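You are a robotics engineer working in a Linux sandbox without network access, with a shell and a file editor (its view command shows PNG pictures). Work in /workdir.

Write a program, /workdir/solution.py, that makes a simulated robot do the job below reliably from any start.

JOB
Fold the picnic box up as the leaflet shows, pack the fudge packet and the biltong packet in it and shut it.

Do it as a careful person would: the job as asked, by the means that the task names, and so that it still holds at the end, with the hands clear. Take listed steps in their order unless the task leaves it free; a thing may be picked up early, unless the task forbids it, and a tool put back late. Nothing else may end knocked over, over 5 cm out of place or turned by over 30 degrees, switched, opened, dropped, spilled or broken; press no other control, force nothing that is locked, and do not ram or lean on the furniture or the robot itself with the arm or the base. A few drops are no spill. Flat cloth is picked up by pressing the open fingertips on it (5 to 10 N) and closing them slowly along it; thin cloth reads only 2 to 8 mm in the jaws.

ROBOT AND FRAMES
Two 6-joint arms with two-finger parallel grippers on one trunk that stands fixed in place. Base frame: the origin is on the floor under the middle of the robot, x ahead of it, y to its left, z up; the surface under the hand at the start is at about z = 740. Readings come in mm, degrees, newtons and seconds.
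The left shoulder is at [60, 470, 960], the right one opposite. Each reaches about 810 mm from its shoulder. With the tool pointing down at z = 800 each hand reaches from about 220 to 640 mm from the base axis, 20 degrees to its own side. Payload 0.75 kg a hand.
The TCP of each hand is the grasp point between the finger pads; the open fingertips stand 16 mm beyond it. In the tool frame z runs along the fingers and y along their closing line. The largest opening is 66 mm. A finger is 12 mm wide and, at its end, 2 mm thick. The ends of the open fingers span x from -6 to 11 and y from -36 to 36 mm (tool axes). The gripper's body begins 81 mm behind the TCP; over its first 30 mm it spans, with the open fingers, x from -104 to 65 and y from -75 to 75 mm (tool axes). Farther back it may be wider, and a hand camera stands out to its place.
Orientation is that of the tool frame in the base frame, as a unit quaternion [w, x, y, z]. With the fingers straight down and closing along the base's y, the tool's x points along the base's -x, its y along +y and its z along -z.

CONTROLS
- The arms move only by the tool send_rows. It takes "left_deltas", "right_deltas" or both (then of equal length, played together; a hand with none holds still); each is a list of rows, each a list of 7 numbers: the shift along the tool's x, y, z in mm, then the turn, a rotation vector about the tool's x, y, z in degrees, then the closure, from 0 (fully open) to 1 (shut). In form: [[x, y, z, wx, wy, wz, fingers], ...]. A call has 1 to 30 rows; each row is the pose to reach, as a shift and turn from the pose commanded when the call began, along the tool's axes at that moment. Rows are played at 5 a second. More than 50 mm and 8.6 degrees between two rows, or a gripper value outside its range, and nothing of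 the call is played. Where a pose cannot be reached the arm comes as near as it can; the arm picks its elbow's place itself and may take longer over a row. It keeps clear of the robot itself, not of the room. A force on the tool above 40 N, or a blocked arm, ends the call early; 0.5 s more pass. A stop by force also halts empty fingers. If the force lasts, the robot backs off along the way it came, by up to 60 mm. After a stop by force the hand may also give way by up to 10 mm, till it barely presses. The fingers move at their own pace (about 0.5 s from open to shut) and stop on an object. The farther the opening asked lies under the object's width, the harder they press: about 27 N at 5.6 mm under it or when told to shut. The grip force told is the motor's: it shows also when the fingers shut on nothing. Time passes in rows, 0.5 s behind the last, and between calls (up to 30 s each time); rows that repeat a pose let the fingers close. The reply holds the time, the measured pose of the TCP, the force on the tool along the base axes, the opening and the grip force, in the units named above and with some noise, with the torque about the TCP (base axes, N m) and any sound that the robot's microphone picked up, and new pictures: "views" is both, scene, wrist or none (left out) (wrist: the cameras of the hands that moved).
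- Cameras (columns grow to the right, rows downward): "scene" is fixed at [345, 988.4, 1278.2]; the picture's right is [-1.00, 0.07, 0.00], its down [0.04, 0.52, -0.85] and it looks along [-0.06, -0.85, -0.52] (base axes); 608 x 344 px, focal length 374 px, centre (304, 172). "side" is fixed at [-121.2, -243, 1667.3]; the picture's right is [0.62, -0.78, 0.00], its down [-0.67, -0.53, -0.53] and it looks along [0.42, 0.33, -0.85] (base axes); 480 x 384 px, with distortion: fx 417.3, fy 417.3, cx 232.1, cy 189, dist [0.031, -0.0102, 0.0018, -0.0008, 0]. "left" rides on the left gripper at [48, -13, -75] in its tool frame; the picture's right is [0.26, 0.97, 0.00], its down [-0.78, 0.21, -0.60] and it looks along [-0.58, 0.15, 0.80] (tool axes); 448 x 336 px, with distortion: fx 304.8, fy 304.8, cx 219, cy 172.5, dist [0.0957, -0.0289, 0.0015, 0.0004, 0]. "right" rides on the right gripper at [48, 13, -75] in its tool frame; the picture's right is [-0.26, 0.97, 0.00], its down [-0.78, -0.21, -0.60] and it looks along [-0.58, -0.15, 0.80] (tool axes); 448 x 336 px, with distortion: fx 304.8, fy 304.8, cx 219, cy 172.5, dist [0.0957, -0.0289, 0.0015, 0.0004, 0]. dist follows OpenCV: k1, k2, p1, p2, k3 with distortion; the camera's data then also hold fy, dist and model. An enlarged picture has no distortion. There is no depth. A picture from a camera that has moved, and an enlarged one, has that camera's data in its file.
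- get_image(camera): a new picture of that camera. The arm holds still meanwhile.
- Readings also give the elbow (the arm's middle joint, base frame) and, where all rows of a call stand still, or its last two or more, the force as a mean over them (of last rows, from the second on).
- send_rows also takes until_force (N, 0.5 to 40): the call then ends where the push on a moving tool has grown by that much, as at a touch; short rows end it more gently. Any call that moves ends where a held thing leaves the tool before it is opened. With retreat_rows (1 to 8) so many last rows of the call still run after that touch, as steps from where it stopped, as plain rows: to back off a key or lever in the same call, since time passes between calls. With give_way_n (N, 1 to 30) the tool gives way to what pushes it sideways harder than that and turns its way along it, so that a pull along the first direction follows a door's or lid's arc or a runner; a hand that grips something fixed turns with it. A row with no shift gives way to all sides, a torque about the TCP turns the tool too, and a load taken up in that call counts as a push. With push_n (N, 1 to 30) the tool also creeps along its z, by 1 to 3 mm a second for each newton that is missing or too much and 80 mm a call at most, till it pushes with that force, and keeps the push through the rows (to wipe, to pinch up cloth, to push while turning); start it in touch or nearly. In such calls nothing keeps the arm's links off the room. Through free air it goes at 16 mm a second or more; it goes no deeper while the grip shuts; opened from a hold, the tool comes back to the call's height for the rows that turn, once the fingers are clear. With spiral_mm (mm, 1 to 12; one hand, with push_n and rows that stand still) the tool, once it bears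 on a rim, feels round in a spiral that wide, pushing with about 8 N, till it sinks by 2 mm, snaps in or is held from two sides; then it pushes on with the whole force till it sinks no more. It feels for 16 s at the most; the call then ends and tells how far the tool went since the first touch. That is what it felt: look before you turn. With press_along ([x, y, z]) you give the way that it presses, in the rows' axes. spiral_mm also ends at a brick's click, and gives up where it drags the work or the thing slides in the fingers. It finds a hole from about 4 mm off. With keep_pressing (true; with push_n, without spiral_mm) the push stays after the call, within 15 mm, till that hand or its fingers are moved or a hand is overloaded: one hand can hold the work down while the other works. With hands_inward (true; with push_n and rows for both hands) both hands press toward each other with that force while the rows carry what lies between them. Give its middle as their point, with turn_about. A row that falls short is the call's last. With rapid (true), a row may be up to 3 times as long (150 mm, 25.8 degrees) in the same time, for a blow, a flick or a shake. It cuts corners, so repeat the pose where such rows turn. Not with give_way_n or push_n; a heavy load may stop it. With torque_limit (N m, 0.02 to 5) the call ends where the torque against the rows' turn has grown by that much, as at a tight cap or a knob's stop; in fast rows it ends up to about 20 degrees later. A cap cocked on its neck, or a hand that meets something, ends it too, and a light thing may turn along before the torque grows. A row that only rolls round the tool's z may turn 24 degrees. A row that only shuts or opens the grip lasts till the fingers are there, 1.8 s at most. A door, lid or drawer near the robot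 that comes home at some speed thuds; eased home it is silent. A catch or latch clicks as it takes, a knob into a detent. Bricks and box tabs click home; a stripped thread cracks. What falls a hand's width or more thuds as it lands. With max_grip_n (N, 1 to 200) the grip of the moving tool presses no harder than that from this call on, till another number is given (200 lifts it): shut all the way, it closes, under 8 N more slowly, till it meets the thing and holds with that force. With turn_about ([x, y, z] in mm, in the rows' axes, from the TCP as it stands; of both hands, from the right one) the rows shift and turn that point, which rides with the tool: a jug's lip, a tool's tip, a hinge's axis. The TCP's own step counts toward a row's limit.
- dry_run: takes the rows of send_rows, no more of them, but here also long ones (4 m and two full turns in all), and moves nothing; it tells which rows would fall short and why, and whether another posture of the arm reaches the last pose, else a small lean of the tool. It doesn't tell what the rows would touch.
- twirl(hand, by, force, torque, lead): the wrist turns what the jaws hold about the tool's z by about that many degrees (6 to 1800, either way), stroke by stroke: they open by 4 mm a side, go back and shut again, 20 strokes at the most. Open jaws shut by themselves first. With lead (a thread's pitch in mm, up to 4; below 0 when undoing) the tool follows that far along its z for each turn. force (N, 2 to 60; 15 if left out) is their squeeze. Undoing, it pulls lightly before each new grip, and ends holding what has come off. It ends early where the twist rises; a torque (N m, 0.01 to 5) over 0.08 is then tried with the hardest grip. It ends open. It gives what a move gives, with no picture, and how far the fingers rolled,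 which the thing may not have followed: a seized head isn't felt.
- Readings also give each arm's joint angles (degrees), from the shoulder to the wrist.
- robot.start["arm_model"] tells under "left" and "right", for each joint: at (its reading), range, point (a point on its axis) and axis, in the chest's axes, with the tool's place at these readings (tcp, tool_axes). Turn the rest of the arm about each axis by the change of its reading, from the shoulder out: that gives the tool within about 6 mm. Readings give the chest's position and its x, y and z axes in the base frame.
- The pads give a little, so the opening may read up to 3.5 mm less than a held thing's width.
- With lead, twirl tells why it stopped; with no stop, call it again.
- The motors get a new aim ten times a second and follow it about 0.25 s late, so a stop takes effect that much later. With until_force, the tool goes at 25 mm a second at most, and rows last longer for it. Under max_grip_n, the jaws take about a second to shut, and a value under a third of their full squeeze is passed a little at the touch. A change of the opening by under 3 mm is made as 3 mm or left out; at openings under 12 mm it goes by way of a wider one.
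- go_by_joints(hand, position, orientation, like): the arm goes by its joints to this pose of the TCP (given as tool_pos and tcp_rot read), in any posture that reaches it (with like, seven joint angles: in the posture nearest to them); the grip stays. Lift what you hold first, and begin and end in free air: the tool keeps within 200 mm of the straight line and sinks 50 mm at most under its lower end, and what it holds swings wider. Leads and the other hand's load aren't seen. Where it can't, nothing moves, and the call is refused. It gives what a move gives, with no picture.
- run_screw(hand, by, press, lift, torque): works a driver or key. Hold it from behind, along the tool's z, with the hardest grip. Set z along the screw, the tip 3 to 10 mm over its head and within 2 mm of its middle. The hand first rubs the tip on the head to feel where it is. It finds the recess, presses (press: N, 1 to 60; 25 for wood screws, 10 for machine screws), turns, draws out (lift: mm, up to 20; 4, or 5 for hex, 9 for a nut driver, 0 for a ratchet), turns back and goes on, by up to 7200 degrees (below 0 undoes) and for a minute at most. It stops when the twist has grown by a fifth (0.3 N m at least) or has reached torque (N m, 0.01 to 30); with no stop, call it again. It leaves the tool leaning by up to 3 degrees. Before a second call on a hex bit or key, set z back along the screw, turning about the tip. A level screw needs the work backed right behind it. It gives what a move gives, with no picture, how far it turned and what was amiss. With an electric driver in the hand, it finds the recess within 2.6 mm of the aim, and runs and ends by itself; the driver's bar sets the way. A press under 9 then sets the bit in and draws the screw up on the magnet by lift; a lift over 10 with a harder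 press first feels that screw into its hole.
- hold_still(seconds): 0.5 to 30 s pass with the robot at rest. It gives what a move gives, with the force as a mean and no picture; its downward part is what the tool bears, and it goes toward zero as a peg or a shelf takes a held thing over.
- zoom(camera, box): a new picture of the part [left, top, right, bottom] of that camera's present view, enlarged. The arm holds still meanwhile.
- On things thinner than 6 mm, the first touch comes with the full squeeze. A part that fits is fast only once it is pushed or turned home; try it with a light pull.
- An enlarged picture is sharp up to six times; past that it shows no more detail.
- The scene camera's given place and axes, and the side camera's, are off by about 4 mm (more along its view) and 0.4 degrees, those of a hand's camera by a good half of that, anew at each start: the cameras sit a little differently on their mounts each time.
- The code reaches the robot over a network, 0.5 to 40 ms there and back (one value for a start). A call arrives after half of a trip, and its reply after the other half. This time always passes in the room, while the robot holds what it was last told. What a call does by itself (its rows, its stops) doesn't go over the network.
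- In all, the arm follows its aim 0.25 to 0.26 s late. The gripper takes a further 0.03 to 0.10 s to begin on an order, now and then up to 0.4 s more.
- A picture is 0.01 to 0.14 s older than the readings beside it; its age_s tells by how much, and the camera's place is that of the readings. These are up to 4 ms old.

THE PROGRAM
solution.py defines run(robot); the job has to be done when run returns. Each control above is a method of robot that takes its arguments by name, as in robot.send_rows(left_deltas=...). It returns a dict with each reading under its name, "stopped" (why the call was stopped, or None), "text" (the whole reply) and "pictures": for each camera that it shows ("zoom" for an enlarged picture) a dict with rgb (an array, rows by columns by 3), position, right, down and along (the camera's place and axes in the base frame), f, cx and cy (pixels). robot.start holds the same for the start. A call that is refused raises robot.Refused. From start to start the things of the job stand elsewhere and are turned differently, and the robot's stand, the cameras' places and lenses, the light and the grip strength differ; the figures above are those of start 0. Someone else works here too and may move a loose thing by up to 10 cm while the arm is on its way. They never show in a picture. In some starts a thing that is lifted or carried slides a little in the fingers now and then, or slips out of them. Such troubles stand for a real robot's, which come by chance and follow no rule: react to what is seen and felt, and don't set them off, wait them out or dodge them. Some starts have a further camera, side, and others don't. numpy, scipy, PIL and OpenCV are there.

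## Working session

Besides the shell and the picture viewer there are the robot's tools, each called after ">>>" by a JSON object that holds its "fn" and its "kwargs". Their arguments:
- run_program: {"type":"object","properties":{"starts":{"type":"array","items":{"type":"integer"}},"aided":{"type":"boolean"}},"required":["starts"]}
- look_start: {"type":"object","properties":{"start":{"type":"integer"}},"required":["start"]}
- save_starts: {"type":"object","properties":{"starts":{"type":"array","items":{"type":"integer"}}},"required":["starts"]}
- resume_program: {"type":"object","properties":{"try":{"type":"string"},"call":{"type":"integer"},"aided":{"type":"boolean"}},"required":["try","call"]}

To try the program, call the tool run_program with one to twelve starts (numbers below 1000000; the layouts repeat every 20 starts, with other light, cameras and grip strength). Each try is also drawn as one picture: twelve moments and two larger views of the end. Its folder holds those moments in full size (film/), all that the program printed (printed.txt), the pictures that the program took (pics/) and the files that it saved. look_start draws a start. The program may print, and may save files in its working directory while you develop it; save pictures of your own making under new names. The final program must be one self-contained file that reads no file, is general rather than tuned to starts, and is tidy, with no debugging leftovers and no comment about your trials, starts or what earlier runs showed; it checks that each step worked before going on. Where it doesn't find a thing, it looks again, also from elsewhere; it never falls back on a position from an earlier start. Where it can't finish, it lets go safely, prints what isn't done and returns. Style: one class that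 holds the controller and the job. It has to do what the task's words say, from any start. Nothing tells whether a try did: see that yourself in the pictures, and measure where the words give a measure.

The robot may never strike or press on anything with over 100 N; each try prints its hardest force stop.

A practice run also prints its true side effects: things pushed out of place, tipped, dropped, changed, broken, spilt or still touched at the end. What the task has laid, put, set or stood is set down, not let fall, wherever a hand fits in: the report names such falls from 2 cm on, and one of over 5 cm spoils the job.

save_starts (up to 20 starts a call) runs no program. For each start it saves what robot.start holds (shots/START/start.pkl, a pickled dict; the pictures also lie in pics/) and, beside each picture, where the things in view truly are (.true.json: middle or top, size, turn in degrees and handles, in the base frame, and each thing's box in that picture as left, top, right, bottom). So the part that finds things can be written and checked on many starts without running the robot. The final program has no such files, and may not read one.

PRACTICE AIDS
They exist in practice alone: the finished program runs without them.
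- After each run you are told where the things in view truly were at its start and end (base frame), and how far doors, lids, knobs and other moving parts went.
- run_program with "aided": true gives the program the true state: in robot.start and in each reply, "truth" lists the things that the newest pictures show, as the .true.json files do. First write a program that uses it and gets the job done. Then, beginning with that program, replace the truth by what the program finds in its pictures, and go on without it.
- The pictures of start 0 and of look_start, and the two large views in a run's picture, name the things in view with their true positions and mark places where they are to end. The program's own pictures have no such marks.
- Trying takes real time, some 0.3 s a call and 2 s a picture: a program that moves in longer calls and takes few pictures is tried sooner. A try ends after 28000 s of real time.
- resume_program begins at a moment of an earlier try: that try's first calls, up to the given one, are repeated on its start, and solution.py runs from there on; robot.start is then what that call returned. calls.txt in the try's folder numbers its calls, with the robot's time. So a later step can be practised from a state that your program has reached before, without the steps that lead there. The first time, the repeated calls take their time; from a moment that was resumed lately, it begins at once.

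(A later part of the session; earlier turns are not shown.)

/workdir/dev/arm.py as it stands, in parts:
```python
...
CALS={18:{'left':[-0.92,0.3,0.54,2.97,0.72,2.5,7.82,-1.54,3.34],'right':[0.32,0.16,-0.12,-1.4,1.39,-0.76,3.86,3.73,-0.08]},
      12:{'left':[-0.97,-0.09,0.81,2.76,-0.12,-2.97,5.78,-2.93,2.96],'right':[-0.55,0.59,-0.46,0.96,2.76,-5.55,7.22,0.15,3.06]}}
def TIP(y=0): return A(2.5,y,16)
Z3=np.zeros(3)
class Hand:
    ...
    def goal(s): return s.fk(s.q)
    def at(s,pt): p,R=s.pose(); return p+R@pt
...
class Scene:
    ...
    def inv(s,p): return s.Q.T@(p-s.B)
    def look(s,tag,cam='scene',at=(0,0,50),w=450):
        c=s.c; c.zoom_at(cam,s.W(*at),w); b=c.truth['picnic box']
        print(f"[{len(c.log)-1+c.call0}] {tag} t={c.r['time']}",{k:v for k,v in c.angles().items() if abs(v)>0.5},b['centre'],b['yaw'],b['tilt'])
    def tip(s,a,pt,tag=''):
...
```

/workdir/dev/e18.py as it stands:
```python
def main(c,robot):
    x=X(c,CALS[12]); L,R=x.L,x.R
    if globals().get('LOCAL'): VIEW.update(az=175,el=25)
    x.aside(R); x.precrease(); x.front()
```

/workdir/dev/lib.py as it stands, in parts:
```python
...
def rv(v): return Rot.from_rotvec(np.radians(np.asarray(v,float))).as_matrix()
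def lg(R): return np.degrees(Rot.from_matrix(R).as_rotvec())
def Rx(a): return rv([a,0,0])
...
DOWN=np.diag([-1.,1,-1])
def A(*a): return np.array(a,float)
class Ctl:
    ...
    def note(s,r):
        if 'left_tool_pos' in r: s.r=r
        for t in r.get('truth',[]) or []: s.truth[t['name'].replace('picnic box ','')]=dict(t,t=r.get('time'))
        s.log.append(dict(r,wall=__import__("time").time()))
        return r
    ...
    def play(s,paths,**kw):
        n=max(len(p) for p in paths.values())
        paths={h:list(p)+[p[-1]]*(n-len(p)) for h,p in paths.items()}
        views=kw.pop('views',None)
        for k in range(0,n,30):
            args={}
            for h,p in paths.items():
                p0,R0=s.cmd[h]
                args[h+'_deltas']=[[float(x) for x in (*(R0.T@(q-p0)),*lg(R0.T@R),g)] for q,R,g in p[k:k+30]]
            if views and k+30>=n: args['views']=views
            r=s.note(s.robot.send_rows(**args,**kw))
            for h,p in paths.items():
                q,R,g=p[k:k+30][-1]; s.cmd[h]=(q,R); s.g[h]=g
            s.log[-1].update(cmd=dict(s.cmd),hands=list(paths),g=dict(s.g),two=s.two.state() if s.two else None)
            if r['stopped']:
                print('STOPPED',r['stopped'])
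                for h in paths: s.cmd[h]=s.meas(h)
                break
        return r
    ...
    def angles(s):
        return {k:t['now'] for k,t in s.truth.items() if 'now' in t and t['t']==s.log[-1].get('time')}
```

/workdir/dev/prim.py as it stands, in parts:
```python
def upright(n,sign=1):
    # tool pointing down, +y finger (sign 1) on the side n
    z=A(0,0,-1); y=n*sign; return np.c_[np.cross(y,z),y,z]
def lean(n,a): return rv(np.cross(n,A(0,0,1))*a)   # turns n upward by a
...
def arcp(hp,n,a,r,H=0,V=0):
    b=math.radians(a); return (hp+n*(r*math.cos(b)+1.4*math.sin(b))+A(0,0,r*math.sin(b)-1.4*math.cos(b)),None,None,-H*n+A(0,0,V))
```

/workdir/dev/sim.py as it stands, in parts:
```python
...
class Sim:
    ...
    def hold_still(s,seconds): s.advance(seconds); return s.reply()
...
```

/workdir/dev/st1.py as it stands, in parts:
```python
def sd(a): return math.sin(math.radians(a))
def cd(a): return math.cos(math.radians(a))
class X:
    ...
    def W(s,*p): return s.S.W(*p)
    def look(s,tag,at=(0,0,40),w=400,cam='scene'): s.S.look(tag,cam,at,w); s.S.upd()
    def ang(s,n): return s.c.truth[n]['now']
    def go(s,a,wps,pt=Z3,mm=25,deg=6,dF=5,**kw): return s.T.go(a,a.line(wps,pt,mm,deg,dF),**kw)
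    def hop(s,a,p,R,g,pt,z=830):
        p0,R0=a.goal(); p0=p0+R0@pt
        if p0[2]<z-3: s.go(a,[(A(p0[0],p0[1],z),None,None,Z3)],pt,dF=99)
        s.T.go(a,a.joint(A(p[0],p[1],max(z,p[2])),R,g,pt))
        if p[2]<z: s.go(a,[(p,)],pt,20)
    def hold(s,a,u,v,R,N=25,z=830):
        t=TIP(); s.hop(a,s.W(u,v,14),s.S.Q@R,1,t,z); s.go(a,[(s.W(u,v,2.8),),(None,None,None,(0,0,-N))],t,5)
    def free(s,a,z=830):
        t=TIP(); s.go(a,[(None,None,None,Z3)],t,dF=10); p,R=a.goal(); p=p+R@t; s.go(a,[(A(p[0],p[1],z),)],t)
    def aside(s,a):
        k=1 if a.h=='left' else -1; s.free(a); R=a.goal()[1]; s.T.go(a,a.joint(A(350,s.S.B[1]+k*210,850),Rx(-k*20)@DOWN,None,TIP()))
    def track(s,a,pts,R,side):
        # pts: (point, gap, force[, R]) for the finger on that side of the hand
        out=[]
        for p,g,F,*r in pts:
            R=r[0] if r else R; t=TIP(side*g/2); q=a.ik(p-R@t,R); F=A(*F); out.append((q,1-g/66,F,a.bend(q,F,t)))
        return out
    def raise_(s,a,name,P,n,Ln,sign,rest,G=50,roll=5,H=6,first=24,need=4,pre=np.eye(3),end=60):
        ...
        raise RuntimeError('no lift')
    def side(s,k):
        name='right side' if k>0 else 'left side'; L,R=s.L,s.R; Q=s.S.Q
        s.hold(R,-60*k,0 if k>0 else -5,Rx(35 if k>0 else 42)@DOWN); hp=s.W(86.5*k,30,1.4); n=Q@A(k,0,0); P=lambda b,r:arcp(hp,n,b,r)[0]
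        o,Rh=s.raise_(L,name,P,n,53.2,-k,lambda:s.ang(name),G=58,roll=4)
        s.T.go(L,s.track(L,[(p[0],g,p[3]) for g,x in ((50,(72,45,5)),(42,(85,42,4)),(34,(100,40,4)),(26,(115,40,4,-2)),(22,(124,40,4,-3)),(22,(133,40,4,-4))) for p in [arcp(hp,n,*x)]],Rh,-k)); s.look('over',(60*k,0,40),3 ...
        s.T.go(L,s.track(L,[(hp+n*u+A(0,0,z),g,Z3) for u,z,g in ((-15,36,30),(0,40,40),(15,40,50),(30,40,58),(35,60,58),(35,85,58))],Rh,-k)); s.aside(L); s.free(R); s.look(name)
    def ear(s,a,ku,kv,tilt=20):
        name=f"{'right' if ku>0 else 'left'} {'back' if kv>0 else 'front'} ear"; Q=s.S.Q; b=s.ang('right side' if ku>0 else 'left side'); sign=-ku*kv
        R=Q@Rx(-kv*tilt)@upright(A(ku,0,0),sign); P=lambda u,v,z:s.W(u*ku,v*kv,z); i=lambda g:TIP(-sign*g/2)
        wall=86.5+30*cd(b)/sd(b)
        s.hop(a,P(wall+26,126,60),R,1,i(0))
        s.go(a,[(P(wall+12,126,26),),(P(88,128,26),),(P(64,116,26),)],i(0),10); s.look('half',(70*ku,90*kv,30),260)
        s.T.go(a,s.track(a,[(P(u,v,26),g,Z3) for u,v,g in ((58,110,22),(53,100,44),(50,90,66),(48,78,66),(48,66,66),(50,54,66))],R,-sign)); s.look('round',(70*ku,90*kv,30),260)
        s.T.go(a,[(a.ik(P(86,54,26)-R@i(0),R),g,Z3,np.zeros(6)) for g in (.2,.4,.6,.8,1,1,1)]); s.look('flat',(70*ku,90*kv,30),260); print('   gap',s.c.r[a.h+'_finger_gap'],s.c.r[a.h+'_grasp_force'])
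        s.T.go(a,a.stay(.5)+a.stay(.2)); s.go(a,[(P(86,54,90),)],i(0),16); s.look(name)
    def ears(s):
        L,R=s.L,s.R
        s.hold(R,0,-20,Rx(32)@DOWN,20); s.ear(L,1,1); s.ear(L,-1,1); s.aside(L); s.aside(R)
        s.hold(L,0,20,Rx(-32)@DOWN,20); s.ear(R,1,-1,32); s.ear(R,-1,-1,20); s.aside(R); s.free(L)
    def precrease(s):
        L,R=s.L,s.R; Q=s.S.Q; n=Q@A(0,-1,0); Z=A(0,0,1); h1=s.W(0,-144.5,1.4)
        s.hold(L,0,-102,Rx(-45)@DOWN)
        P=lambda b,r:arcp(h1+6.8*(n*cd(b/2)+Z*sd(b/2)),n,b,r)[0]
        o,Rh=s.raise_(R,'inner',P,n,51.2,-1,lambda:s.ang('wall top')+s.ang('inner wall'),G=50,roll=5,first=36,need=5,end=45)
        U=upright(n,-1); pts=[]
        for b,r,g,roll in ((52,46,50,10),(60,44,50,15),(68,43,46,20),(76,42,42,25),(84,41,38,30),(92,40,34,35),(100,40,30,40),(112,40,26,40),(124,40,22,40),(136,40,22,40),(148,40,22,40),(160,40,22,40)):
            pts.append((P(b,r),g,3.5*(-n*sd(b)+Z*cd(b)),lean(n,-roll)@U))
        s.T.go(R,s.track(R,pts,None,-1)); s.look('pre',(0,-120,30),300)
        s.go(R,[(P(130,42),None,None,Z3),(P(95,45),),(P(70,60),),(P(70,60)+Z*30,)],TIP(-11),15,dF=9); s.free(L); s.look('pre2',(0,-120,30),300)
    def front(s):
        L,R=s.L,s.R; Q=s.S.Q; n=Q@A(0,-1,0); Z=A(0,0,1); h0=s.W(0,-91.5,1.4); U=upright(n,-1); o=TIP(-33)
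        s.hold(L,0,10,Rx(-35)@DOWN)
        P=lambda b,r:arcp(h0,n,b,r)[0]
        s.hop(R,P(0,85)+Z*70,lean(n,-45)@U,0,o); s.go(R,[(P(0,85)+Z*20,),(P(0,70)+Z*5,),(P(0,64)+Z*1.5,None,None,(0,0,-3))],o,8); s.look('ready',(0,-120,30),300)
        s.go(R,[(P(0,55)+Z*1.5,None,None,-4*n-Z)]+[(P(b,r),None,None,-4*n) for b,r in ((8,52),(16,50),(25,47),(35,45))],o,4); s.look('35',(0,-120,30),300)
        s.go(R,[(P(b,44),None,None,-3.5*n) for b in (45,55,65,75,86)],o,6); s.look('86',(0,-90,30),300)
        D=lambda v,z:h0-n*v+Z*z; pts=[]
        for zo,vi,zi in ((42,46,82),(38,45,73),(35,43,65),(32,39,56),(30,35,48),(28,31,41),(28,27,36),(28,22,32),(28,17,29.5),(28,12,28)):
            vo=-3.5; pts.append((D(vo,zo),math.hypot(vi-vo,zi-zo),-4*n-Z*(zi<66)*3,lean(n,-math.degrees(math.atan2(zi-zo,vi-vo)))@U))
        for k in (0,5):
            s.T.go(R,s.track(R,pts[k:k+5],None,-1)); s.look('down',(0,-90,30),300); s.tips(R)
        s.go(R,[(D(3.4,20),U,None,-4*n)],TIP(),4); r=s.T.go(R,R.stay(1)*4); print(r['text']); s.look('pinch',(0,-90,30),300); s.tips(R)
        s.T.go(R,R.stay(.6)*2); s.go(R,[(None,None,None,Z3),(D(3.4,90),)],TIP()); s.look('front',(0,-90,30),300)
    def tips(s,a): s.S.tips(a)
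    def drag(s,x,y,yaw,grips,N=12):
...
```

```bash
cd /workdir; python3 - <<'E'
s=open('dev/st1.py').read()
a=s.index("    def precrease"); b=s.index("    def front")
s=s[:a]+'''    def lift(s,a,name,P,n,Ln,sign,rest,G=50,roll=5,H=6,top=24,need=4,pre=np.eye(3)):
        o=TIP(sign*G/2); R=pre@lean(n,-roll)@upright(n,sign); Z=A(0,0,1)
        s.hop(a,P(0,Ln+7)+Z*9,R,1-G/66,o)
        for k in range(6):
            r=rest(); e=P(r,Ln); h=e[2]-740; out=P(0,Ln+7)
            if r>=need: return r
            s.go(a,[(out+Z*3,),(out,None,None,(0,0,-3))],o,4)
            s.go(a,[(e-Z*h,),(None,None,None,-H*n-Z)],o,3,dF=2)
            s.go(a,[(P(b,Ln)-Z*h,None,None,-H*n) for b in np.linspace(r+2,top,int((top-r)/5)+1)],o)
            off=(a.at(o)-a.goal()[0]-a.goal()[1]@o)@n; gf=s.c.r[a.h+'_grasp_force']; print(f'   {name} try {k} from {r} to {top}: off {off:.1f} gf {gf}')
            s.go(a,[(None,None,None,Z3),(out+Z*Ln*sd(top),)],o,8,dF=3); s.look('lift',s.S.inv(P(0,0)),260)
        raise RuntimeError('no lift')
    def precrease(s):
        L,R=s.L,s.R; Q=s.S.Q; n=Q@A(0,-1,0); Z=A(0,0,1)
        s.hold(L,0,-103,Rx(-45)@DOWN)
        P=lambda b,r:arcp(s.W(0,-144.5,1.4)+6.8*(n*cd(b/2)+Z*sd(b/2)),n,b,r)[0]
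        r0=s.lift(R,'inner',P,n,51.2,-1,lambda:s.ang('wall top')+s.ang('inner wall'),top=36,need=6)
        U=lean(n,-40)@upright(n,-1); G=24; o=TIP(-G/2); h=P(r0,51.2)[2]-740; r1=51.2-.8*h
        s.go(R,[(P(0,66)+Z*12,U,1-G/66),(P(0,62)+Z*3,),(P(0,60)+Z,None,None,(0,0,-2))],o,8)
        s.go(R,[(P(0,r1)+Z,None,None,-4*n-Z)]+[(P(b,r),None,None,-3*n) for b,r in ((6,r1-1),(14,min(r1-2,44)),(24,41),(36,40),(50,40),(65,40),(80,40),(95,40))]+[(P(b,40),None,None,3*(-n*sd(b)+Z*cd(b))) for b in (110,125,140,150,160)],o,8,dF=2); s.look('pre',(0,-120,30),300)
        s.go(R,[(P(130,42),None,None,Z3),(P(95,45),),(P(70,60),),(P(70,60)+Z*30,)],o,15,dF=9); s.free(L); s.look('pre2',(0,-120,30),300)
'''+s[b:]
open('dev/st1.py','w').write(s)
s=open('dev/arm.py').read()
s=s.replace("{k:v for k,v in c.angles().items() if abs(v)>0.5}","' '.join(''.join(w[0] for w in k.split())+f':{v:.0f}' for k,v in c.angles().items() if abs(v)>0.5)")
open('dev/arm.py','w').write(s)
E
dev/loc "12,box=(370,100,3),ang=EARS" dev/prim.py dev/st1.py dev/e18.py 2>&1
```

```text
   inner try 0 from 0.2 to 36: off -10.5 gf 1.2
[13] lift t=20.3 rs:67 ls:67 rbe:95 lbe:95 rfe:95 lfe:95 wt:5 iw:6 [371.3, 106.8, 741.4] 3.5 0
[16] pre t=27.9 rs:67 ls:67 rbe:95 lbe:95 rfe:95 lfe:95 wt:80 iw:77 [371.1, 108.0, 741.3] 3.7 0
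[20] pre2 t=32.4 rs:67 ls:67 rbe:95 lbe:95 rfe:95 lfe:95 wt:38 iw:37 [371.0, 108.0, 741.4] 3.7 0
[28] ready t=41.9 rs:67 ls:67 rbe:95 lbe:95 rfe:95 lfe:95 wt:38 iw:37 [371.1, 108.1, 741.3] 3.8 0
[30] 35 t=45.0 rs:67 ls:67 rbe:95 lbe:95 rfe:95 lfe:95 fw:42 wt:38 iw:37 [371.2, 108.3, 741.3] 3.8 0
[32] 86 t=47.5 rs:68 ls:68 rbe:95 lbe:95 rfe:106 lfe:106 fw:88 wt:35 iw:35 [371.2, 108.5, 741.3] 3.8 0
[34] down t=49.0 rs:75 ls:75 rbe:95 lbe:95 rfe:127 lfe:127 fw:99 wt:33 iw:42 [371.3, 108.7, 741.3] 3.8 0
    right +y [ -2.8 -47.4  63.1] -y [ -2.5 -86.2  43.8] F [-12.8 -17.9  13.8] T [ 221.9 -204.2  -98. ] gap 43.3 gf 3.8 dq [-0.7  1.   0.4 -0.5  0.3 -0.2]
[36] down t=50.5 rs:78 ls:78 rbe:95 lbe:95 rfe:131 lfe:131 fw:97 wt:47 iw:32 [371.7, 109.4, 741.2] 4.0 0
    right +y [ -1.4 -61.4  60.2] -y [ -1.2 -76.8  59.1] F [-20.8 -30.7  20. ] T [ 584.4 -388.6    2. ] gap 15.5 gf 0.0 dq [-0.9  2.3  1.3 -0.5  0.7 -0. ]

[39] pinch t=52.9 rs:80 ls:80 rbe:95 lbe:95 rfe:133 lfe:133 fw:96 wt:54 iw:28 [371.8, 109.6, 741.2] 4.0 0
    right +y [ -0.3 -68.4  58.8] -y [ -0.3 -68.4  58.8] F [ 6.2  6.9 26.4] T [-234.7  185.8    5. ] gap 0.0 gf 0.2 dq [-1.   2.8  1.7 -0.4  0.3 -0.1]
[42] front t=55.1 rs:67 ls:67 rbe:95 lbe:95 rfe:95 lfe:95 fw:48 wt:38 iw:37 [371.8, 109.5, 741.3] 4.0 0
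12.9s real, 55s sim, peak 39 {'left finger-1|right finger1': 7.4}
near {'left finger-1|right finger1': (0, 15), 'left finger-1|right finger-1': (9, 15)}
```

View /workdir/dev/m.png

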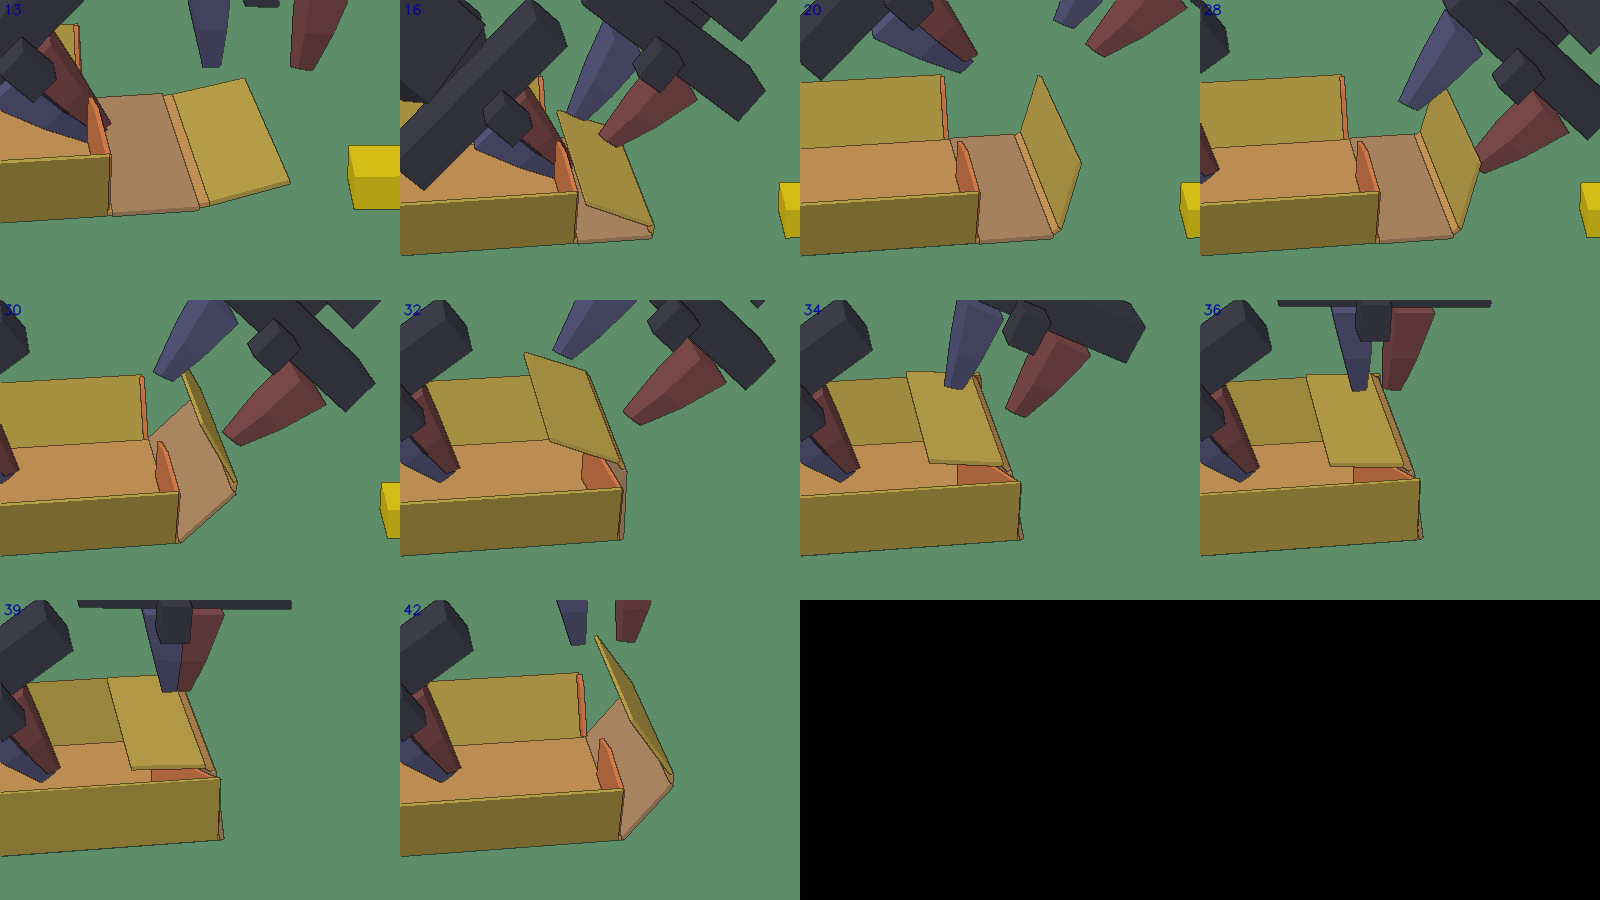

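```bash
cd /workdir; python3 - <<'E'
import pickle,glob
for f in sorted(glob.glob('runs/*/log.pkl')):
    L=pickle.load(open(f,'rb')); last=None
    for i,r in enumerate(L):
        if 'left_tool_pos' in r: last=r
        t={x['name'].replace('picnic box ',''):x['now'] for x in r.get('truth',[]) or [] if 'now' in x}
        if t and (max(t.get('right side',0),t.get('left side',0))>110 or min(t.values())<-1.5):
            print(f[5:16],i,{k:v for k,v in t.items() if abs(v)>.4},last['left_force'],last['left_tool_pos'])
E
cat dev/e13.py | head -40; grep -l "172" runs/*/out.txt
```

```text
022_start12 16 {'right side': 113.1, 'front wall': 0.6, 'left front ear': 0.5} [7.3, -2.7, 1.7] [431.6, 180.9, 795.3]
022_start12 17 {'right side': 113.1, 'front wall': 0.6, 'left front ear': 0.5} [7.3, -2.7, 1.7] [431.6, 180.9, 795.3]
022_start12 18 {'right side': 114.9, 'front wall': 0.6, 'left front ear': 0.5} [4.6, -0.2, -0.4] [429.3, 181.0, 795.4]
022_start12 19 {'right side': 114.9, 'front wall': 0.6, 'left front ear': 0.5} [4.6, -0.2, -0.4] [429.3, 181.0, 795.4]
022_start12 22 {'right side': 135.1, 'right back ear': -0.9, 'right front ear': -1.0, 'left front ear': 0.5} [3.8, 0.5, 7.2] [422.5, 181.4, 782.5]
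022_start12 23 {'right side': 135.1, 'right back ear': -0.9, 'right front ear': -1.0, 'left front ear': 0.5} [3.8, 0.5, 7.2] [422.5, 181.4, 782.5]
023_start12 18 {'right side': 112.2, 'left front ear': 1.2} [6.4, -4.2, 0.8] [433.6, 179.1, 796.1]
023_start12 19 {'right side': 112.2, 'left front ear': 1.2} [6.4, -4.2, 0.8] [433.6, 179.1, 796.1]
023_start12 23 {'right side': 134.1, 'left front ear': 1.2} [4.0, -0.5, 4.7] [423.5, 182.3, 784.6]
023_start12 24 {'right side': 134.1, 'left front ear': 1.2} [4.0, -0.5, 4.7] [423.5, 182.3, 784.6]
024_start12 8 {'right side': 131.1, 'left front ear': 1.2} [5.3, -2.3, 2.0] [423.4, 179.4, 788.7]
024_start12 9 {'right side': 131.1, 'left front ear': 1.2} [5.3, -2.3, 2.0] [423.4, 179.4, 788.7]
024_start12 10 {'right side': 137.4, 'right back ear': -4.7, 'right front ear': -4.7, 'left front ear': 1.2} [10.4, -2.6, 1.4] [418.1, 179.7, 786.4]
024_start12 11 {'right side': 137.4, 'right back ear': -4.7, 'right front ear': -4.8, 'left front ear': 1.2} [10.4, -2.6, 1.4] [418.1, 179.7, 786.4]
024_start12 12 {'right side': 143.8, 'right back ear': -18.3, 'right front ear': -18.3, 'left front ear': 1.2} [0.9, 1.8, 19.2] [415.3, 179.2, 782.2]
024_start12 13 {'right side': 143.9, 'right back ear': -18.6, 'right front ear': -18.6, 'left front ear': 1.2} [0.9, 1.8, 19.2] [415.3, 179.2, 782.2]
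024_start12 14 {'right side': 148.4, 'right back ear': -32.2, 'right front ear': -32.3, 'left front ear': 1.2} [-2.2, 3.6, 26.0] [418.1, 178.5, 776.8]
024_start12 15 {'right side': 148.4, 'right back ear': -32.4, 'right front ear': -32.4, 'left front ear': 1.2} [-2.2, 3.6, 26.0] [418.1, 178.5, 776.8]
024_start12 16 {'right side': 154.3, 'right back ear': -53.6, 'right front ear': -53.7, 'left front ear': 1.2} [0.0, 1.4, 28.7] [417.5, 178.5, 773.2]
024_start12 17 {'right side': 154.5, 'right back ear': -54.3, 'right front ear': -54.3, 'left front ear': 1.2} [0.0, 1.4, 28.7] [417.5, 178.5, 773.2]
024_start12 18 {'right side': 84.6, 'right back ear': -28.9, 'right front ear': -28.9, 'left front ear': 1.2} [-5.0, 2.6, 1.5] [501.0, 194.5, 795.4]
024_start12 19 {'right side': 84.6, 'right back ear': -28.9, 'right front ear': -28.9, 'left front ear': 1.2} [-5.0, 2.6, 1.5] [501.0, 194.5, 795.4]
024_start12 20 {'right side': 149.6, 'right back ear': -41.3, 'right front ear': -41.3, 'left front ear': 1.2} [-0.2, -0.5, 15.2] [422.8, 179.8, 773.4]
024_start12 21 {'right side': 149.6, 'right back ear': -41.3, 'right front ear': -41.3, 'left front ear': 1.2} [-0.2, -0.5, 15.2] [422.8, 179.8, 773.4]
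024_start12 22 {'right side': 153.7, 'right back ear': -55.8, 'right front ear': -55.8, 'left front ear': 1.1} [0.8, -2.5, 13.6] [422.2, 179.6, 771.3]
024_start12 23 {'right side': 153.7, 'right back ear': -55.8, 'right front ear': -55.8, 'left front ear': 1.1} [0.8, -2.5, 13.6] [422.2, 179.6, 771.3]
024_start12 24 {'right side': 90.2, 'right back ear': -28.9, 'right front ear': -28.9, 'left front ear': 1.1} [-4.0, 4.0, 1.0] [500.1, 193.4, 795.7]
024_start12 25 {'right side': 90.2, 'right back ear': -28.9, 'right front ear': -28.9, 'left front ear': 1.1} [-4.0, 4.0, 1.0] [500.1, 193.4, 795.7]
027_start12 44 {'right side': 113.8} [7.1, -1.7, 0.0] [407.7, 188.5, 799.1]
027_start12 45 {'right side': 113.8} [7.1, -1.7, 0.0] [407.7, 188.5, 799.1]
027_start12 46 {'right side': 135.2, 'right back ear': -1.2, 'right front ear': -1.2} [7.5, -0.6, 3.1] [393.5, 186.3, 790.2]
027_start12 47 {'right side': 135.2, 'right back ear': -1.2, 'right front ear': -1.2} [7.5, -0.6, 3.1] [393.5, 186.3, 790.2]
def main(c,robot):
    st=18 if abs(c.truth['picnic box']['centre'][1]-75)<9 else 12
    T=Two(c,CALS[st]); L,R=T.L,T.R; S=Scene(c,T); W=S.W; Q=S.Q
    t=TIP(); RR=Q@Rx(35)@DOWN; o=TIP(33); RL=Q@Ry(4)@Rz(-90)@DOWN
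    T.run(L.joint(W(146,62,40),RL,0,o),R.joint(W(0,-55,50),RR,1,t))
    T.run(L.line([(W(146,62,6),)],o,10),R.line([(W(0,-55,3),)],t,8)); T.run(R=R.line([(None,None,None,(0,0,-25))],t))
    T.run(L.line([(W(146,62,0),),(None,None,None,(0,0,-4))],o,3)); S.tips(L,'touch')
    T.run(L.line([(W(139.7,62,0),),(None,None,None,Q@A(-8,0,-3))],o,3,dF=3)); S.tips(L,'edge')
    lk=lambda g,at=(90,20,30):(S.tips(L,g),S.look(g,at=at,w=260))
    def arc(a,r,H,V=0,hp=(86.5,62),n=(1,0)):
        b=math.radians(a); n=A(*n,0); return (W(*hp,1.4)+Q@(n*(r*math.cos(b)+1.4*math.sin(b))+A(0,0,r*math.sin(b)-1.4*math.cos(b))),None,None,Q@(-H*n+A(0,0,V)))
    T.run(L.line([arc(a,53.2,8) for a in (3,6,10,15,20)],o)); lk(20)
    T.run(L.line([arc(a,53.2,7) for a in (28,36,45)],o)); lk(45)
    T.run(L.line([arc(a,r,5) for a,r in ((55,50),(65,46),(75,42),(90,40),(105,40),(120,40))]+[arc(132,40,4,-4)],o)); lk(132)
    T.run(L.line([(W(75,62,40),None,None,Z3),(W(135,62,40),)],o,12)); lk('released')
    T.run(L.line([(W(135,62,110),)],o),R.line([(W(0,-55,3),None,None,Z3),(W(0,-55,30),)],t,10)); S.upd(); W=S.W; Q=S.Q
    # flap
    i=TIP(-30); RO=lambda f:Q@Rx(f)@DOWN; hp=(0,318.1); n=(0,1); at=(0,290,20)
    T.run(L.joint(W(0,307,60),RO(-2.4),.09,i),R.line([(W(0,40,30),Q@Rx(40)@DOWN)],t))
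    T.run(L.line([(W(0,307,6),)],i,10),R.line([(W(0,40,3),)],t,8)); T.run(L.line([(W(0,307,2.8),),(None,None,None,(0,0,-20))],i,3),R=R.line([(None,None,None,(0,0,-25))],t))
    S.tips(L,'press'); T.run(L.stay(1)*8,max_grip_n=9); S.tips(L,'shut'); i=TIP(-c.r['left_finger_gap']/2)
    for f in (10,20,35):
        T.run(L.line([(W(0,309,2.8),RO(f))],i,deg=2.5)); lk(f,at)
    o=TIP(33); T.run(L.line([(W(0,309,5),None,0,Z3)],i),max_grip_n=200); lk('open',at); a0=c.truth['lid flap']['now']
    T.run(L.line([(W(0,366,40),RO(-2)),(W(0,366,6),)],o,12))
    f=lambda a,r,H,V=0:arc(a,r,H,V,hp,n)
    T.run(L.line([(W(0,360,6),None,None,Q@A(0,-7,0))],o,3)); lk('edge',at)
    T.run(L.line([f(a,r,7,-1) for a,r in ((20,43),(30,42),(42,40),(55,38),(65,36),(75,33),(90,32),(105,32),(120,32))]+[f(135,32,5,-5)],o)); lk(135,at)
    T.run(L.line([f(150,32,3,-8),f(165,32,2,-10),f(177,32,0,-12)],o)); lk(177,at)
    T.run(L.line([(None,None,None,(0,0,-20))],o)); lk('hard',at)
    T.run(L.line([f(170,32,0,0),f(140,32,0),f(110,32,0),f(80,32,0),(W(0,355,30),)],o,12)); lk('released',at)
    # reverse: open it again by stages with the inner finger
    i=TIP(-33)
    T.run(L.line([(W(0,355,70),),(W(0,365,70),),(W(0,365,30),)],o,20))
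    for a in (60,30,10):
        T.run(L.line([f(b,30,-3) for b in range(110,a-1,-10)],i,10)); lk(f'rev {a}',at)
        T.run(L.line([f(b,30,0) for b in range(a+10,131,20)],i,12)); lk('released',at)
runs/027_start12/out.txt
```

```bash
cd /workdir; cat runs/024_start12/out.txt | cut -c1-260; cat dev/e11.py; grep -n "172\|released\|hard" runs/027_start12/out.txt | cut -c1-220
```

```text
[55] off t=38.6 {'right side': 23.2} [370.0, 125.0, 742.0] 7.0 0
    left tip [154.   51.1   9.7] goal [150.  50.   8.] F [ 0.1 -0.2  2.6] gap 0.0
    right tip [ 10.9 -49.4   2.2] goal [ 10. -50.   3.] F [ 3.4  8.4 18.6] gap 0.0
   20 left tip [133.2  49.9  22.3] goal [124.1  50.   15.1] F [10.3 -1.3 -0.2] gap 0.0
[60] 20 t=47.4 {'left front ear': 1.2, 'right side': 40.7} [369.0, 126.0, 741.0] 8.0 0
   130 left tip [61.5 49.5 32.9] goal [60.8 50.  32. ] F [ 5.3 -2.3  2. ] gap 0.0
[62] 130 t=50.2 {'left front ear': 1.2, 'right side': 131.1} [369.0, 126.0, 741.0] 8.0 0
   145 left tip [56.3 50.4 30.6] goal [52.1 50.  26.9] F [10.4 -2.6  1.4] gap 0.0
[64] 145 t=51.4 {'left front ear': 1.2, 'right side': 137.4, 'right front ear': -4.8, 'right back ear': -4.7} [368.0, 126.0, 741.0] 8.0 0
   160 left tip [53.5 50.2 26.4] goal [47.  50.  17.2] F [ 0.9  1.8 19.2] gap 0.0
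[66] 160 t=52.5 {'left front ear': 1.2, 'right side': 143.9, 'right front ear': -18.6, 'right back ear': -18.6} [368.0, 126.0, 741.0] 8.0 0
   175 left tip [56.2 48.8 21. ] goal [44.7 50.   6.5] F [-2.2  3.6 26. ] gap 0.0
[68] 175 t=53.7 {'left front ear': 1.2, 'right side': 148.4, 'right front ear': -32.4, 'right back ear': -32.4} [368.0, 126.0, 741.0] 8.0 0
   hard left tip [55.4 48.8 17.4] goal [44.7 50.   6.5] F [ 0.   1.4 28.7] gap 0.0
[70] hard t=54.9 {'left front ear': 1.2, 'right side': 154.5, 'right front ear': -54.3, 'right back ear': -54.3} [368.0, 126.0, 741.0] 8.0 0
   released left tip [140.5  54.2  39.3] goal [140.  50.  40.] F [-5.   2.6  1.5] gap 0.0
[72] released t=57.8 {'left front ear': 1.2, 'right side': 84.6, 'right front ear': -28.9, 'right back ear': -28.9} [368.0, 126.0, 741.0] 8.0 0
   170 left tip [61.  49.4 17.6] goal [47.1 50.   8.3] F [-0.2 -0.5 15.2] gap 0.0
[74] 170 t=61.2 {'left front ear': 1.2, 'right side': 149.6, 'right front ear': -41.3, 'right back ear': -41.3} [368.0, 126.0, 741.0] 8.0 0
   held left tip [60.3 49.3 15.6] goal [47.1 50.   8.3] F [ 0.8 -2.5 13.6] gap 0.0
[76] held t=73.7 {'left front ear': 1.1, 'right side': 153.7, 'right front ear': -55.8, 'right back ear': -55.8} [368.0, 126.0, 741.0] 8.0 0
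   released left tip [139.4  53.2  39.5] goal [140.  50.  40.] F [-4.  4.  1.] gap 0.0
[78] released t=76.2 {'left front ear': 1.1, 'right side': 90.2, 'right front ear': -28.9, 'right back ear': -28.9} [367.0, 126.0, 741.0] 8.0 0
def main(c,robot):
    T=Two(c,CALS[12]); L,R=T.L,T.R
    for RL,RR in ((Rz(-80)@DOWN,Rz(60)@DOWN),(Rx(-35)@DOWN,Rx(35)@DOWN)):
        T.run(L.joint(A(380,200,860),RL,0),R.joint(A(360,-80,860),RR,0)); d0=0
        for d in (3,2.4,1.8,1.2,.6,0,-.6,-1.2,-2,-1.7,-1.4,-1.1,-.8,-.5,-.2,.1,.4,.7,1,-2,2,0):
            n=math.ceil(abs(d-d0)/1.2)
            c.play({a.h:[(*fk(a.h,a.q+d0+(d-d0)*(i+1)/n),0) for i in range(n)] for a in (L,R)}); d0=d
            with np.printoptions(precision=2,floatmode='fixed',sign=' '): print(f'{d:4.1f}',*[a.qm()-a.q for a in (L,R)],*[d-(a.qm()-a.q) for a in (L,R)])
        c.note(robot.hold_still(seconds=3))
        with np.printoptions(precision=2,floatmode='fixed',sign=' '): print('wait',*[a.qm()-a.q for a in (L,R)])
31:[51] released t=54.8 {'right side': 68.1, 'right front ear': -1.3, 'right back ear': -1.3} [377.0, 123.0, 741.0] 8.0 0
52:[83] 177 t=91.8 {'right side': 67.6, 'right front ear': -1.3, 'right back ear': -1.2, 'lid flap': 172.0} [367.0, 91.0, 741.0] 7.0 0
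54:[85] hard t=92.8 {'right side': 67.6, 'right front ear': -1.3, 'right back ear': -1.2, 'lid flap': 172.0} [367.0, 91.0, 741.0] 7.0 0
56:[87] released t=96.2 {'right side': 67.6, 'right front ear': -1.3, 'right back ear': -1.2, 'lid flap': 95.1} [367.0, 91.0, 741.0] 7.0 0
60:[91] released t=99.5 {'right side': 67.6, 'right front ear': -1.3, 'right back ear': -1.2, 'lid flap': 73.7} [367.0, 91.0, 741.0] 7.0 0
64:[95] released t=104.0 {'right side': 67.6, 'right front ear': -1.3, 'right back ear': -1.2, 'lid flap': 35.7} [367.0, 91.0, 741.0] 7.0 0
```

```bash
cd /workdir; python3 - <<'E'
s=open('dev/st1.py').read()
a=s.index("    def side("); b=s.index("    def ear(")
s=s[:a]+'''    def wait(s,t): s.c.note(s.c.robot.hold_still(seconds=t))
    def side(s,k,presses=((150,8),)):
        name='right side' if k>0 else 'left side'; L,R=s.L,s.R; Q=s.S.Q
        s.hold(R,-60*k,0 if k>0 else -5,Rx(35 if k>0 else 42)@DOWN); n=Q@A(k,0,0); hp=lambda:s.W(86.5*k,30,1.4); P=lambda b,r:arcp(hp(),n,b,r)[0]; N=lambda b:-n*sd(b)+A(0,0,cd(b))
        o,Rh=s.raise_(L,name,P,n,53.2,-k,lambda:s.ang(name),G=58,roll=4)
        s.T.go(L,s.track(L,[(P(b,r),g,-H*n) for g,b,r,H in ((50,72,45,5),(42,85,42,4),(34,100,42,4),(26,112,42,4))],Rh,-k))
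        for top,t in presses:
            s.T.go(L,s.track(L,[(P(b,43),22,F*N(b)) for b,F in ((112,4),(122,4.5),(133,5),(139,8),(145,12),(150,15),(153,17)) if b<=top],Rh,-k))
            if t: s.wait(t)
            s.look(f'over {top} {t}',(60*k,0,40),300); s.tips(L)
            s.T.go(L,s.track(L,[(P(b,43),g,F*N(b)) for b,g,F in ((135,22,3),(120,26,1),(105,34,0),(90,42,0),(75,50,0),(58,58,0))],Rh,-k)); s.look('rest',(60*k,0,40),300)
            if (top,t)!=presses[-1]: s.T.go(L,s.track(L,[(P(b,43),g,F*N(b)) for b,g,F in ((72,50,1),(85,42,2),(100,34,3))],Rh,-k))
        s.go(L,[(P(58,43)+A(0,0,40),)],o); s.aside(L); s.free(R)
'''+s[b:]
s=s.replace("(.2,.4,.6,.8,1,1,1)]); s.look","(.2,.4,.6,.8,1,1,1)]); s.wait(2); s.look")
open('dev/st1.py','w').write(s)
E
cat > dev/e16.py <<'E'
def main(c,robot):
    x=X(c,CALS[12]); L,R=x.L,x.R
    x.drag(372,100,3,[(L,0,120,Rx(-15)@DOWN),(R,0,-125,Rx(25)@DOWN)]); x.aside(L)
    x.side(1,((133,0),(133,4),(133,12),(150,4))); x.side(-1,((150,0),(150,8))); x.ears()
E
dev/loc "12" dev/prim.py dev/st1.py dev/e16.py | grep -v "   " | cut -c1-150 | awk 'NR<18||/near|real/'; dev/mk dev/arm.py dev/prim.py dev/st1.py dev/e16.py
```

```text
[9] dragged t=12.1  [372.2, 100.7, 741.4] 3.6 0
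[23] lift t=31.8 rs:8 ls:1 [372.0, 100.9, 741.3] 3.6 0
[29] over 133 0 t=40.5 rs:132 ls:1 rbe:-2 rfe:-2 [371.5, 100.9, 741.3] 3.6 0
[31] rest t=42.2 rs:66 ls:1 [371.5, 100.9, 741.3] 3.6 0
[35] over 133 4 t=48.4 rs:131 ls:1 rbe:-1 rfe:-1 [371.1, 100.9, 741.3] 3.6 0
[37] rest t=50.1 rs:66 ls:1 [371.1, 100.9, 741.3] 3.6 0
[41] over 133 12 t=64.3 rs:131 ls:1 [370.2, 101.0, 741.3] 3.7 0
[43] rest t=66.0 rs:66 ls:1 [370.2, 101.0, 741.3] 3.7 0
[47] over 150 4 t=72.8 rs:163 ls:1 rbe:-85 rfe:-84 [369.5, 101.1, 741.3] 3.7 0
18.7s real, 73s sim, peak 32 {'left rail|right rail': 2.0}
near {'left rail|right rail': (0, 46)}
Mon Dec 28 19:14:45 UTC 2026Traceback (most recent call last):
  File "<string>", line 58, in run
  File "<string>", line 47, in play
  File "/workdir/dev/sim.py", line 133, in send_rows
    if np.linalg.norm(a[0]-b[0])>50 or np.linalg.norm(lg(a[1].T@b[1]))>8.6 or not 0<=b[2]<=1: raise Refused(f'row too long {h} {b[0]-a[0]} {lg(a[1].T@b[1])}')
                                                                                              ^^^^^^^^^^^^^^^^^^^^^^^^^^^^^^^^^^^^^^^^^^^^^^^^^^^^^^^^^^^^^^^^
sim.Refused: row too long left [37.9  1.3 36.8] [ 3.9  3.3 -1.2]
```

```bash
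cd /workdir; python3 - <<'E'
s=open('dev/lib.py').read()
s=s.replace("""        views=kw.pop('views',None)
""","""        views=kw.pop('views',None); fine={h:[] for h in paths}
        for i in range(n):
            prev={h:(p[i-1][:2] if i else s.cmd[h]) for h,p in paths.items()}
            m=max(max(1,math.ceil(np.linalg.norm(p[i][0]-prev[h][0])/47),math.ceil(np.linalg.norm(lg(prev[h][1].T@p[i][1]))/8.2)) for h,p in paths.items())
            for h,p in paths.items():
                (p0,R0),(p1,R1,g)=prev[h],p[i]; fine[h]+=[(p0+(p1-p0)*j/m,R0@rv(lg(R0.T@R1)*j/m),g) for j in range(1,m+1)]
        paths=fine; n=len(next(iter(fine.values())))
""")
open('dev/lib.py','w').write(s)
s=open('dev/st1.py').read()
s=s.replace("hp=lambda:s.W(86.5*k,30,1.4)","hp=lambda:s.W(86.5*k,38,1.4)").replace("[(P(b,43),22,F*N(b)) for b,F in ((112,4),(122,4.5),(133,5),(139,8),(145,12),(150,15),(153,17))","[(P(b,43),22 if b<130 else 14,F*N(b)) for b,F in ((112,4),(122,4.5),(133,5),(139,7),(145,9),(150,11),(153,13))")
open('dev/st1.py','w').write(s)
E
dev/loc "12" dev/prim.py dev/st1.py dev/e16.py | grep -v "   " | cut -c1-150 | awk 'NR>8&&NR<18||/near|real/'; dev/mk dev/arm.py dev/prim.py dev/st1.py dev/e16.py
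```

```text
[47] over 150 4 t=72.8 rs:156 ls:1 rbe:-70 rfe:-69 [369.9, 101.0, 741.3] 3.7 0
[49] rest t=74.5 rs:82 ls:1 rbe:-32 rfe:-32 [369.8, 101.0, 741.3] 3.7 0
[65] lift t=99.0 rs:82 ls:8 rbe:-32 rfe:-32 [370.3, 101.1, 741.3] 3.7 0
[71] over 150 0 t=108.3 rs:82 ls:151 rbe:-32 lbe:-56 rfe:-32 lfe:-54 [371.1, 101.0, 741.3] 3.7 0
[73] rest t=110.0 rs:82 ls:80 rbe:-32 lbe:-25 rfe:-32 lfe:-24 [371.1, 101.0, 741.3] 3.7 0
[77] over 150 8 t=120.8 rs:82 ls:153 rbe:-32 lbe:-62 rfe:-32 lfe:-61 [371.8, 101.2, 741.3] 3.6 0
[79] rest t=122.5 rs:82 ls:82 rbe:-32 lbe:-28 rfe:-32 lfe:-28 [371.8, 101.2, 741.3] 3.6 0
[92] half t=141.9 rs:82 ls:82 rbe:-32 lbe:-28 rfe:-32 lfe:-28 [371.8, 101.3, 741.3] 3.6 0
[94] round t=143.6 rs:84 ls:82 rbe:-50 lbe:-33 rfe:-32 lfe:-28 [388.2, 92.9, 741.3] -6.3 0
30.9s real, 154s sim, peak 61 {'leaflet1|right lid wing': 7.3}
near {'left rail|right rail': (7, 48), 'right rail|right side': (7, 62), 'right rail|right front ear': (8, 68), 'left rail|shelf': (8, 61)}
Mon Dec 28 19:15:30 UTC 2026Traceback (most recent call last):
  File "<string>", line 9, in go
  File "<string>", line 63, in go
  File "<string>", line 61, in run
RuntimeError: force 61
```

```bash
cd /workdir; python3 - <<'E'
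s=open('dev/st1.py').read()
s=s.replace("s.hop(a,P(wall+26,126,60),R,1,i(0))","s.hop(a,P(wall+36,116,60),R,1,i(0))").replace("[(P(wall+12,126,26),),(P(88,128,26),)","[(P(wall+36,116,26),),(P(wall+14,124,26),),(P(88,128,26),)")
open('dev/st1.py','w').write(s)
E
dev/loc "12" dev/prim.py dev/st1.py dev/e16.py | grep -v "   " | cut -c1-150 | awk 'NR>15'; dev/mk dev/arm.py dev/prim.py dev/st1.py dev/e16.py
```

```text
[92] half t=142.5 rs:91 ls:82 rbe:50 lbe:-28 rfe:-32 lfe:-28 [371.8, 101.3, 741.3] 3.6 0
[94] round t=144.2 rs:82 ls:82 rbe:135 lbe:-28 rfe:-32 lfe:-28 [371.8, 101.3, 741.3] 3.6 0
[97] flat t=148.1 rs:90 ls:82 rbe:175 lbe:-28 rfe:-32 lfe:-28 [371.9, 101.3, 741.3] 3.6 0
[100] right back ear t=150.5 rs:82 ls:82 rbe:95 lbe:-28 rfe:-32 lfe:-28 [371.9, 101.3, 741.3] 3.6 0
[104] half t=156.4 rs:82 ls:91 rbe:95 lbe:52 rfe:-32 lfe:-28 [371.9, 101.3, 741.3] 3.6 0
[106] round t=158.1 rs:82 ls:82 rbe:95 lbe:133 rfe:-32 lfe:-28 [372.0, 101.3, 741.3] 3.6 0
[109] flat t=162.0 rs:82 ls:90 rbe:95 lbe:175 rfe:-32 lfe:-28 [372.0, 101.2, 741.3] 3.7 0
[112] left back ear t=164.4 rs:82 ls:81 rbe:95 lbe:94 rfe:-32 lfe:-28 [371.9, 101.2, 741.3] 3.7 0
[125] half t=185.8 rs:85 ls:81 rbe:95 lbe:95 rfe:48 lfe:-27 [371.9, 101.3, 741.3] 3.7 0
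[127] round t=187.5 rs:82 ls:81 rbe:95 lbe:95 rfe:135 lfe:-27 [371.8, 101.5, 741.3] 3.7 0
[130] flat t=191.4 rs:90 ls:81 rbe:95 lbe:95 rfe:175 lfe:-27 [371.9, 101.6, 741.3] 3.7 0
[133] right front ear t=193.8 rs:82 ls:81 rbe:95 lbe:95 rfe:95 lfe:-27 [371.9, 101.7, 741.3] 3.8 0
[137] half t=199.7 rs:82 ls:91 rbe:95 lbe:95 rfe:95 lfe:52 [371.9, 101.9, 741.3] 3.8 0
[139] round t=201.4 rs:82 ls:80 rbe:95 lbe:95 rfe:95 lfe:132 [371.9, 102.1, 741.3] 3.8 0
[142] flat t=205.3 rs:82 ls:90 rbe:95 lbe:95 rfe:95 lfe:175 [372.0, 102.1, 741.3] 4.0 0
[145] left front ear t=207.7 rs:82 ls:79 rbe:95 lbe:95 rfe:95 lfe:95 [372.0, 102.3, 741.3] 4.0 0
44.0s real, 215s sim, peak 32 {}
near {'left rail|right rail': (7, 48), 'right rail|right side': (7, 62), 'right rail|right front ear': (8, 68), 'left rail|shelf': (8, 61)}
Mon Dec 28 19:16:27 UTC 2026
```

>>> {"fn": "run_program", "kwargs": {"starts": [12], "aided": true}}

```text
start 12: the program ran to its end; ended at 121 s after 79 calls; force stops 0; side effects: picnic right side is still touched; picture: runs/029_start12/film.png
truly, at the start (base frame, mm): picnic box middle [375.0, 124.0, 741.0], turned 8.0 degrees; fudge packet middle [304.0, -193.0, 751.0], turned -94.0 degrees; picnic box inside top [375.0, 126.0, 743.0], turned 8.0 degrees; biltong packet middle [424.0, -258.0, 751.0], turned 177.0 degrees; picnic box left side middle [263.0, 109.0, 741.0], turned to 0.0 degrees (shut 90.0, open 0.0); picnic box front wall middle [391.0, 7.0, 741.0], turned to -0.0 degrees (shut 90.0, open 0.0); picnic box left front ear middle [279.0, -7.0, 741.0], turned to -0.0 degrees (shut 90.0, open 0.0); picnic box wall top middle [395.0, -22.0, 741.0], turned to -0.0 degrees (shut 90.0, open 0.0); picnic box inner wall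 middle [399.0, -52.0, 741.0], turned to -0.0 degrees (shut 90.0, open 0.0); picnic box right side middle [487.0, 140.0, 741.0], turned to 0.0 degrees (shut 90.0, open 0.0); picnic box back wall middle [359.0, 242.0, 741.0], turned to -0.0 degrees (shut 90.0, open 0.0); picnic box right front ear middle [503.0, 23.0, 741.0], turned to -0.0 degrees (shut 90.0, open 0.0); picnic box left back ear middle [247.0, 225.0, 741.0], turned to 0.0 degrees (shut 90.0, open 0.0); picnic box right back ear middle [471.0, 256.0, 741.0], turned to 0.0 degrees (shut 90.0, open 0.0); picnic box lid middle [344.0, 354.0, 741.0], turned to 0.0 degrees (shut 90.0, open 0.0); soap mould leaflet middle [676.0, -126.0, 873.0], turned 90.0 degrees
truly, at the end (base frame, mm): picnic box middle [366.0, 110.0, 741.0], turned 9.0 degrees; fudge packet middle [304.0, -193.0, 751.0], turned -94.0 degrees; picnic box inside top [366.0, 112.0, 743.0], turned 9.0 degrees; biltong packet middle [424.0, -258.0, 751.0], turned 177.0 degrees; picnic box right side middle [454.0, 124.0, 768.0], turned to 85.0 degrees (shut 90.0, open 0.0); picnic box right front ear middle [484.0, 13.0, 767.0], turned to -27.1 degrees (shut 90.0, open 0.0); picnic box front wall middle [384.0, -7.0, 742.0], turned to 0.0 degrees (shut 90.0, open 0.0); picnic box lid middle [331.0, 339.0, 741.0], turned to 0.0 degrees (shut 90.0, open 0.0); picnic box right back ear middle [450.0, 239.0, 767.0], turned to -27.1 degrees (shut 90.0, open 0.0); picnic box wall top middle [388.0, -36.0, 742.0], turned to 0.1 degrees (shut 90.0, open 0.0); picnic box back wall middle [348.0, 227.0, 741.0], turned to -0.0 degrees (shut 90.0, open 0.0); picnic box right lid wing middle [432.0, 358.0, 742.0], turned to 0.0 degrees (shut 90.0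, open 0.0); picnic box left lid wing middle [229.0, 327.0, 742.0], turned to 0.0 degrees (shut 90.0, open 0.0); picnic box inner wall middle [393.0, -65.0, 742.0], turned to -0.0 degrees (shut 90.0, open 0.0); picnic box lid flap middle [315.0, 446.0, 742.0], turned to 0.0 degrees (shut 90.0, open 0.0); picnic box left side middle [254.0, 93.0, 742.0], turned to 0.0 degrees (shut 90.0, open 0.0)
truly, parts that move: picnic box left side turns from 90 (shut) to 0 (open) degrees: 0 at the start, 0 to 0 on the way, 0 at the end; picnic box front wall turns from 90 (shut) to 0 (open) degrees: -0 at the start, -0 to -0 on the way, 0 at the end; picnic box left front ear turns from 90 (shut) to 0 (open) degrees: -0 at the start, -0 to -0 on the way, 0 at the end; picnic box wall top turns from 90 (shut) to 0 (open) degrees: -0 at the start, -0 to 0.1 on the way, 0.1 at the end; picnic box inner wall turns from 90 (shut) to 0 (open) degrees: -0 at the start, -0 to -0 on the way, -0 at the end; picnic box right side turns from 90 (shut) to 0 (open) degrees: 0 at the start, 0 to 155.3 on the way, 85 at the end; picnic box back wall turns from 90 (shut) to 0 (open) degrees: -0 at the start, -0 to -0 on the way, -0 at the end; picnic box right front ear turns from 90 (shut) to 0 (open) degrees: -0 at the start, -59.6 to -0 on the way, -27.1 at the end
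```

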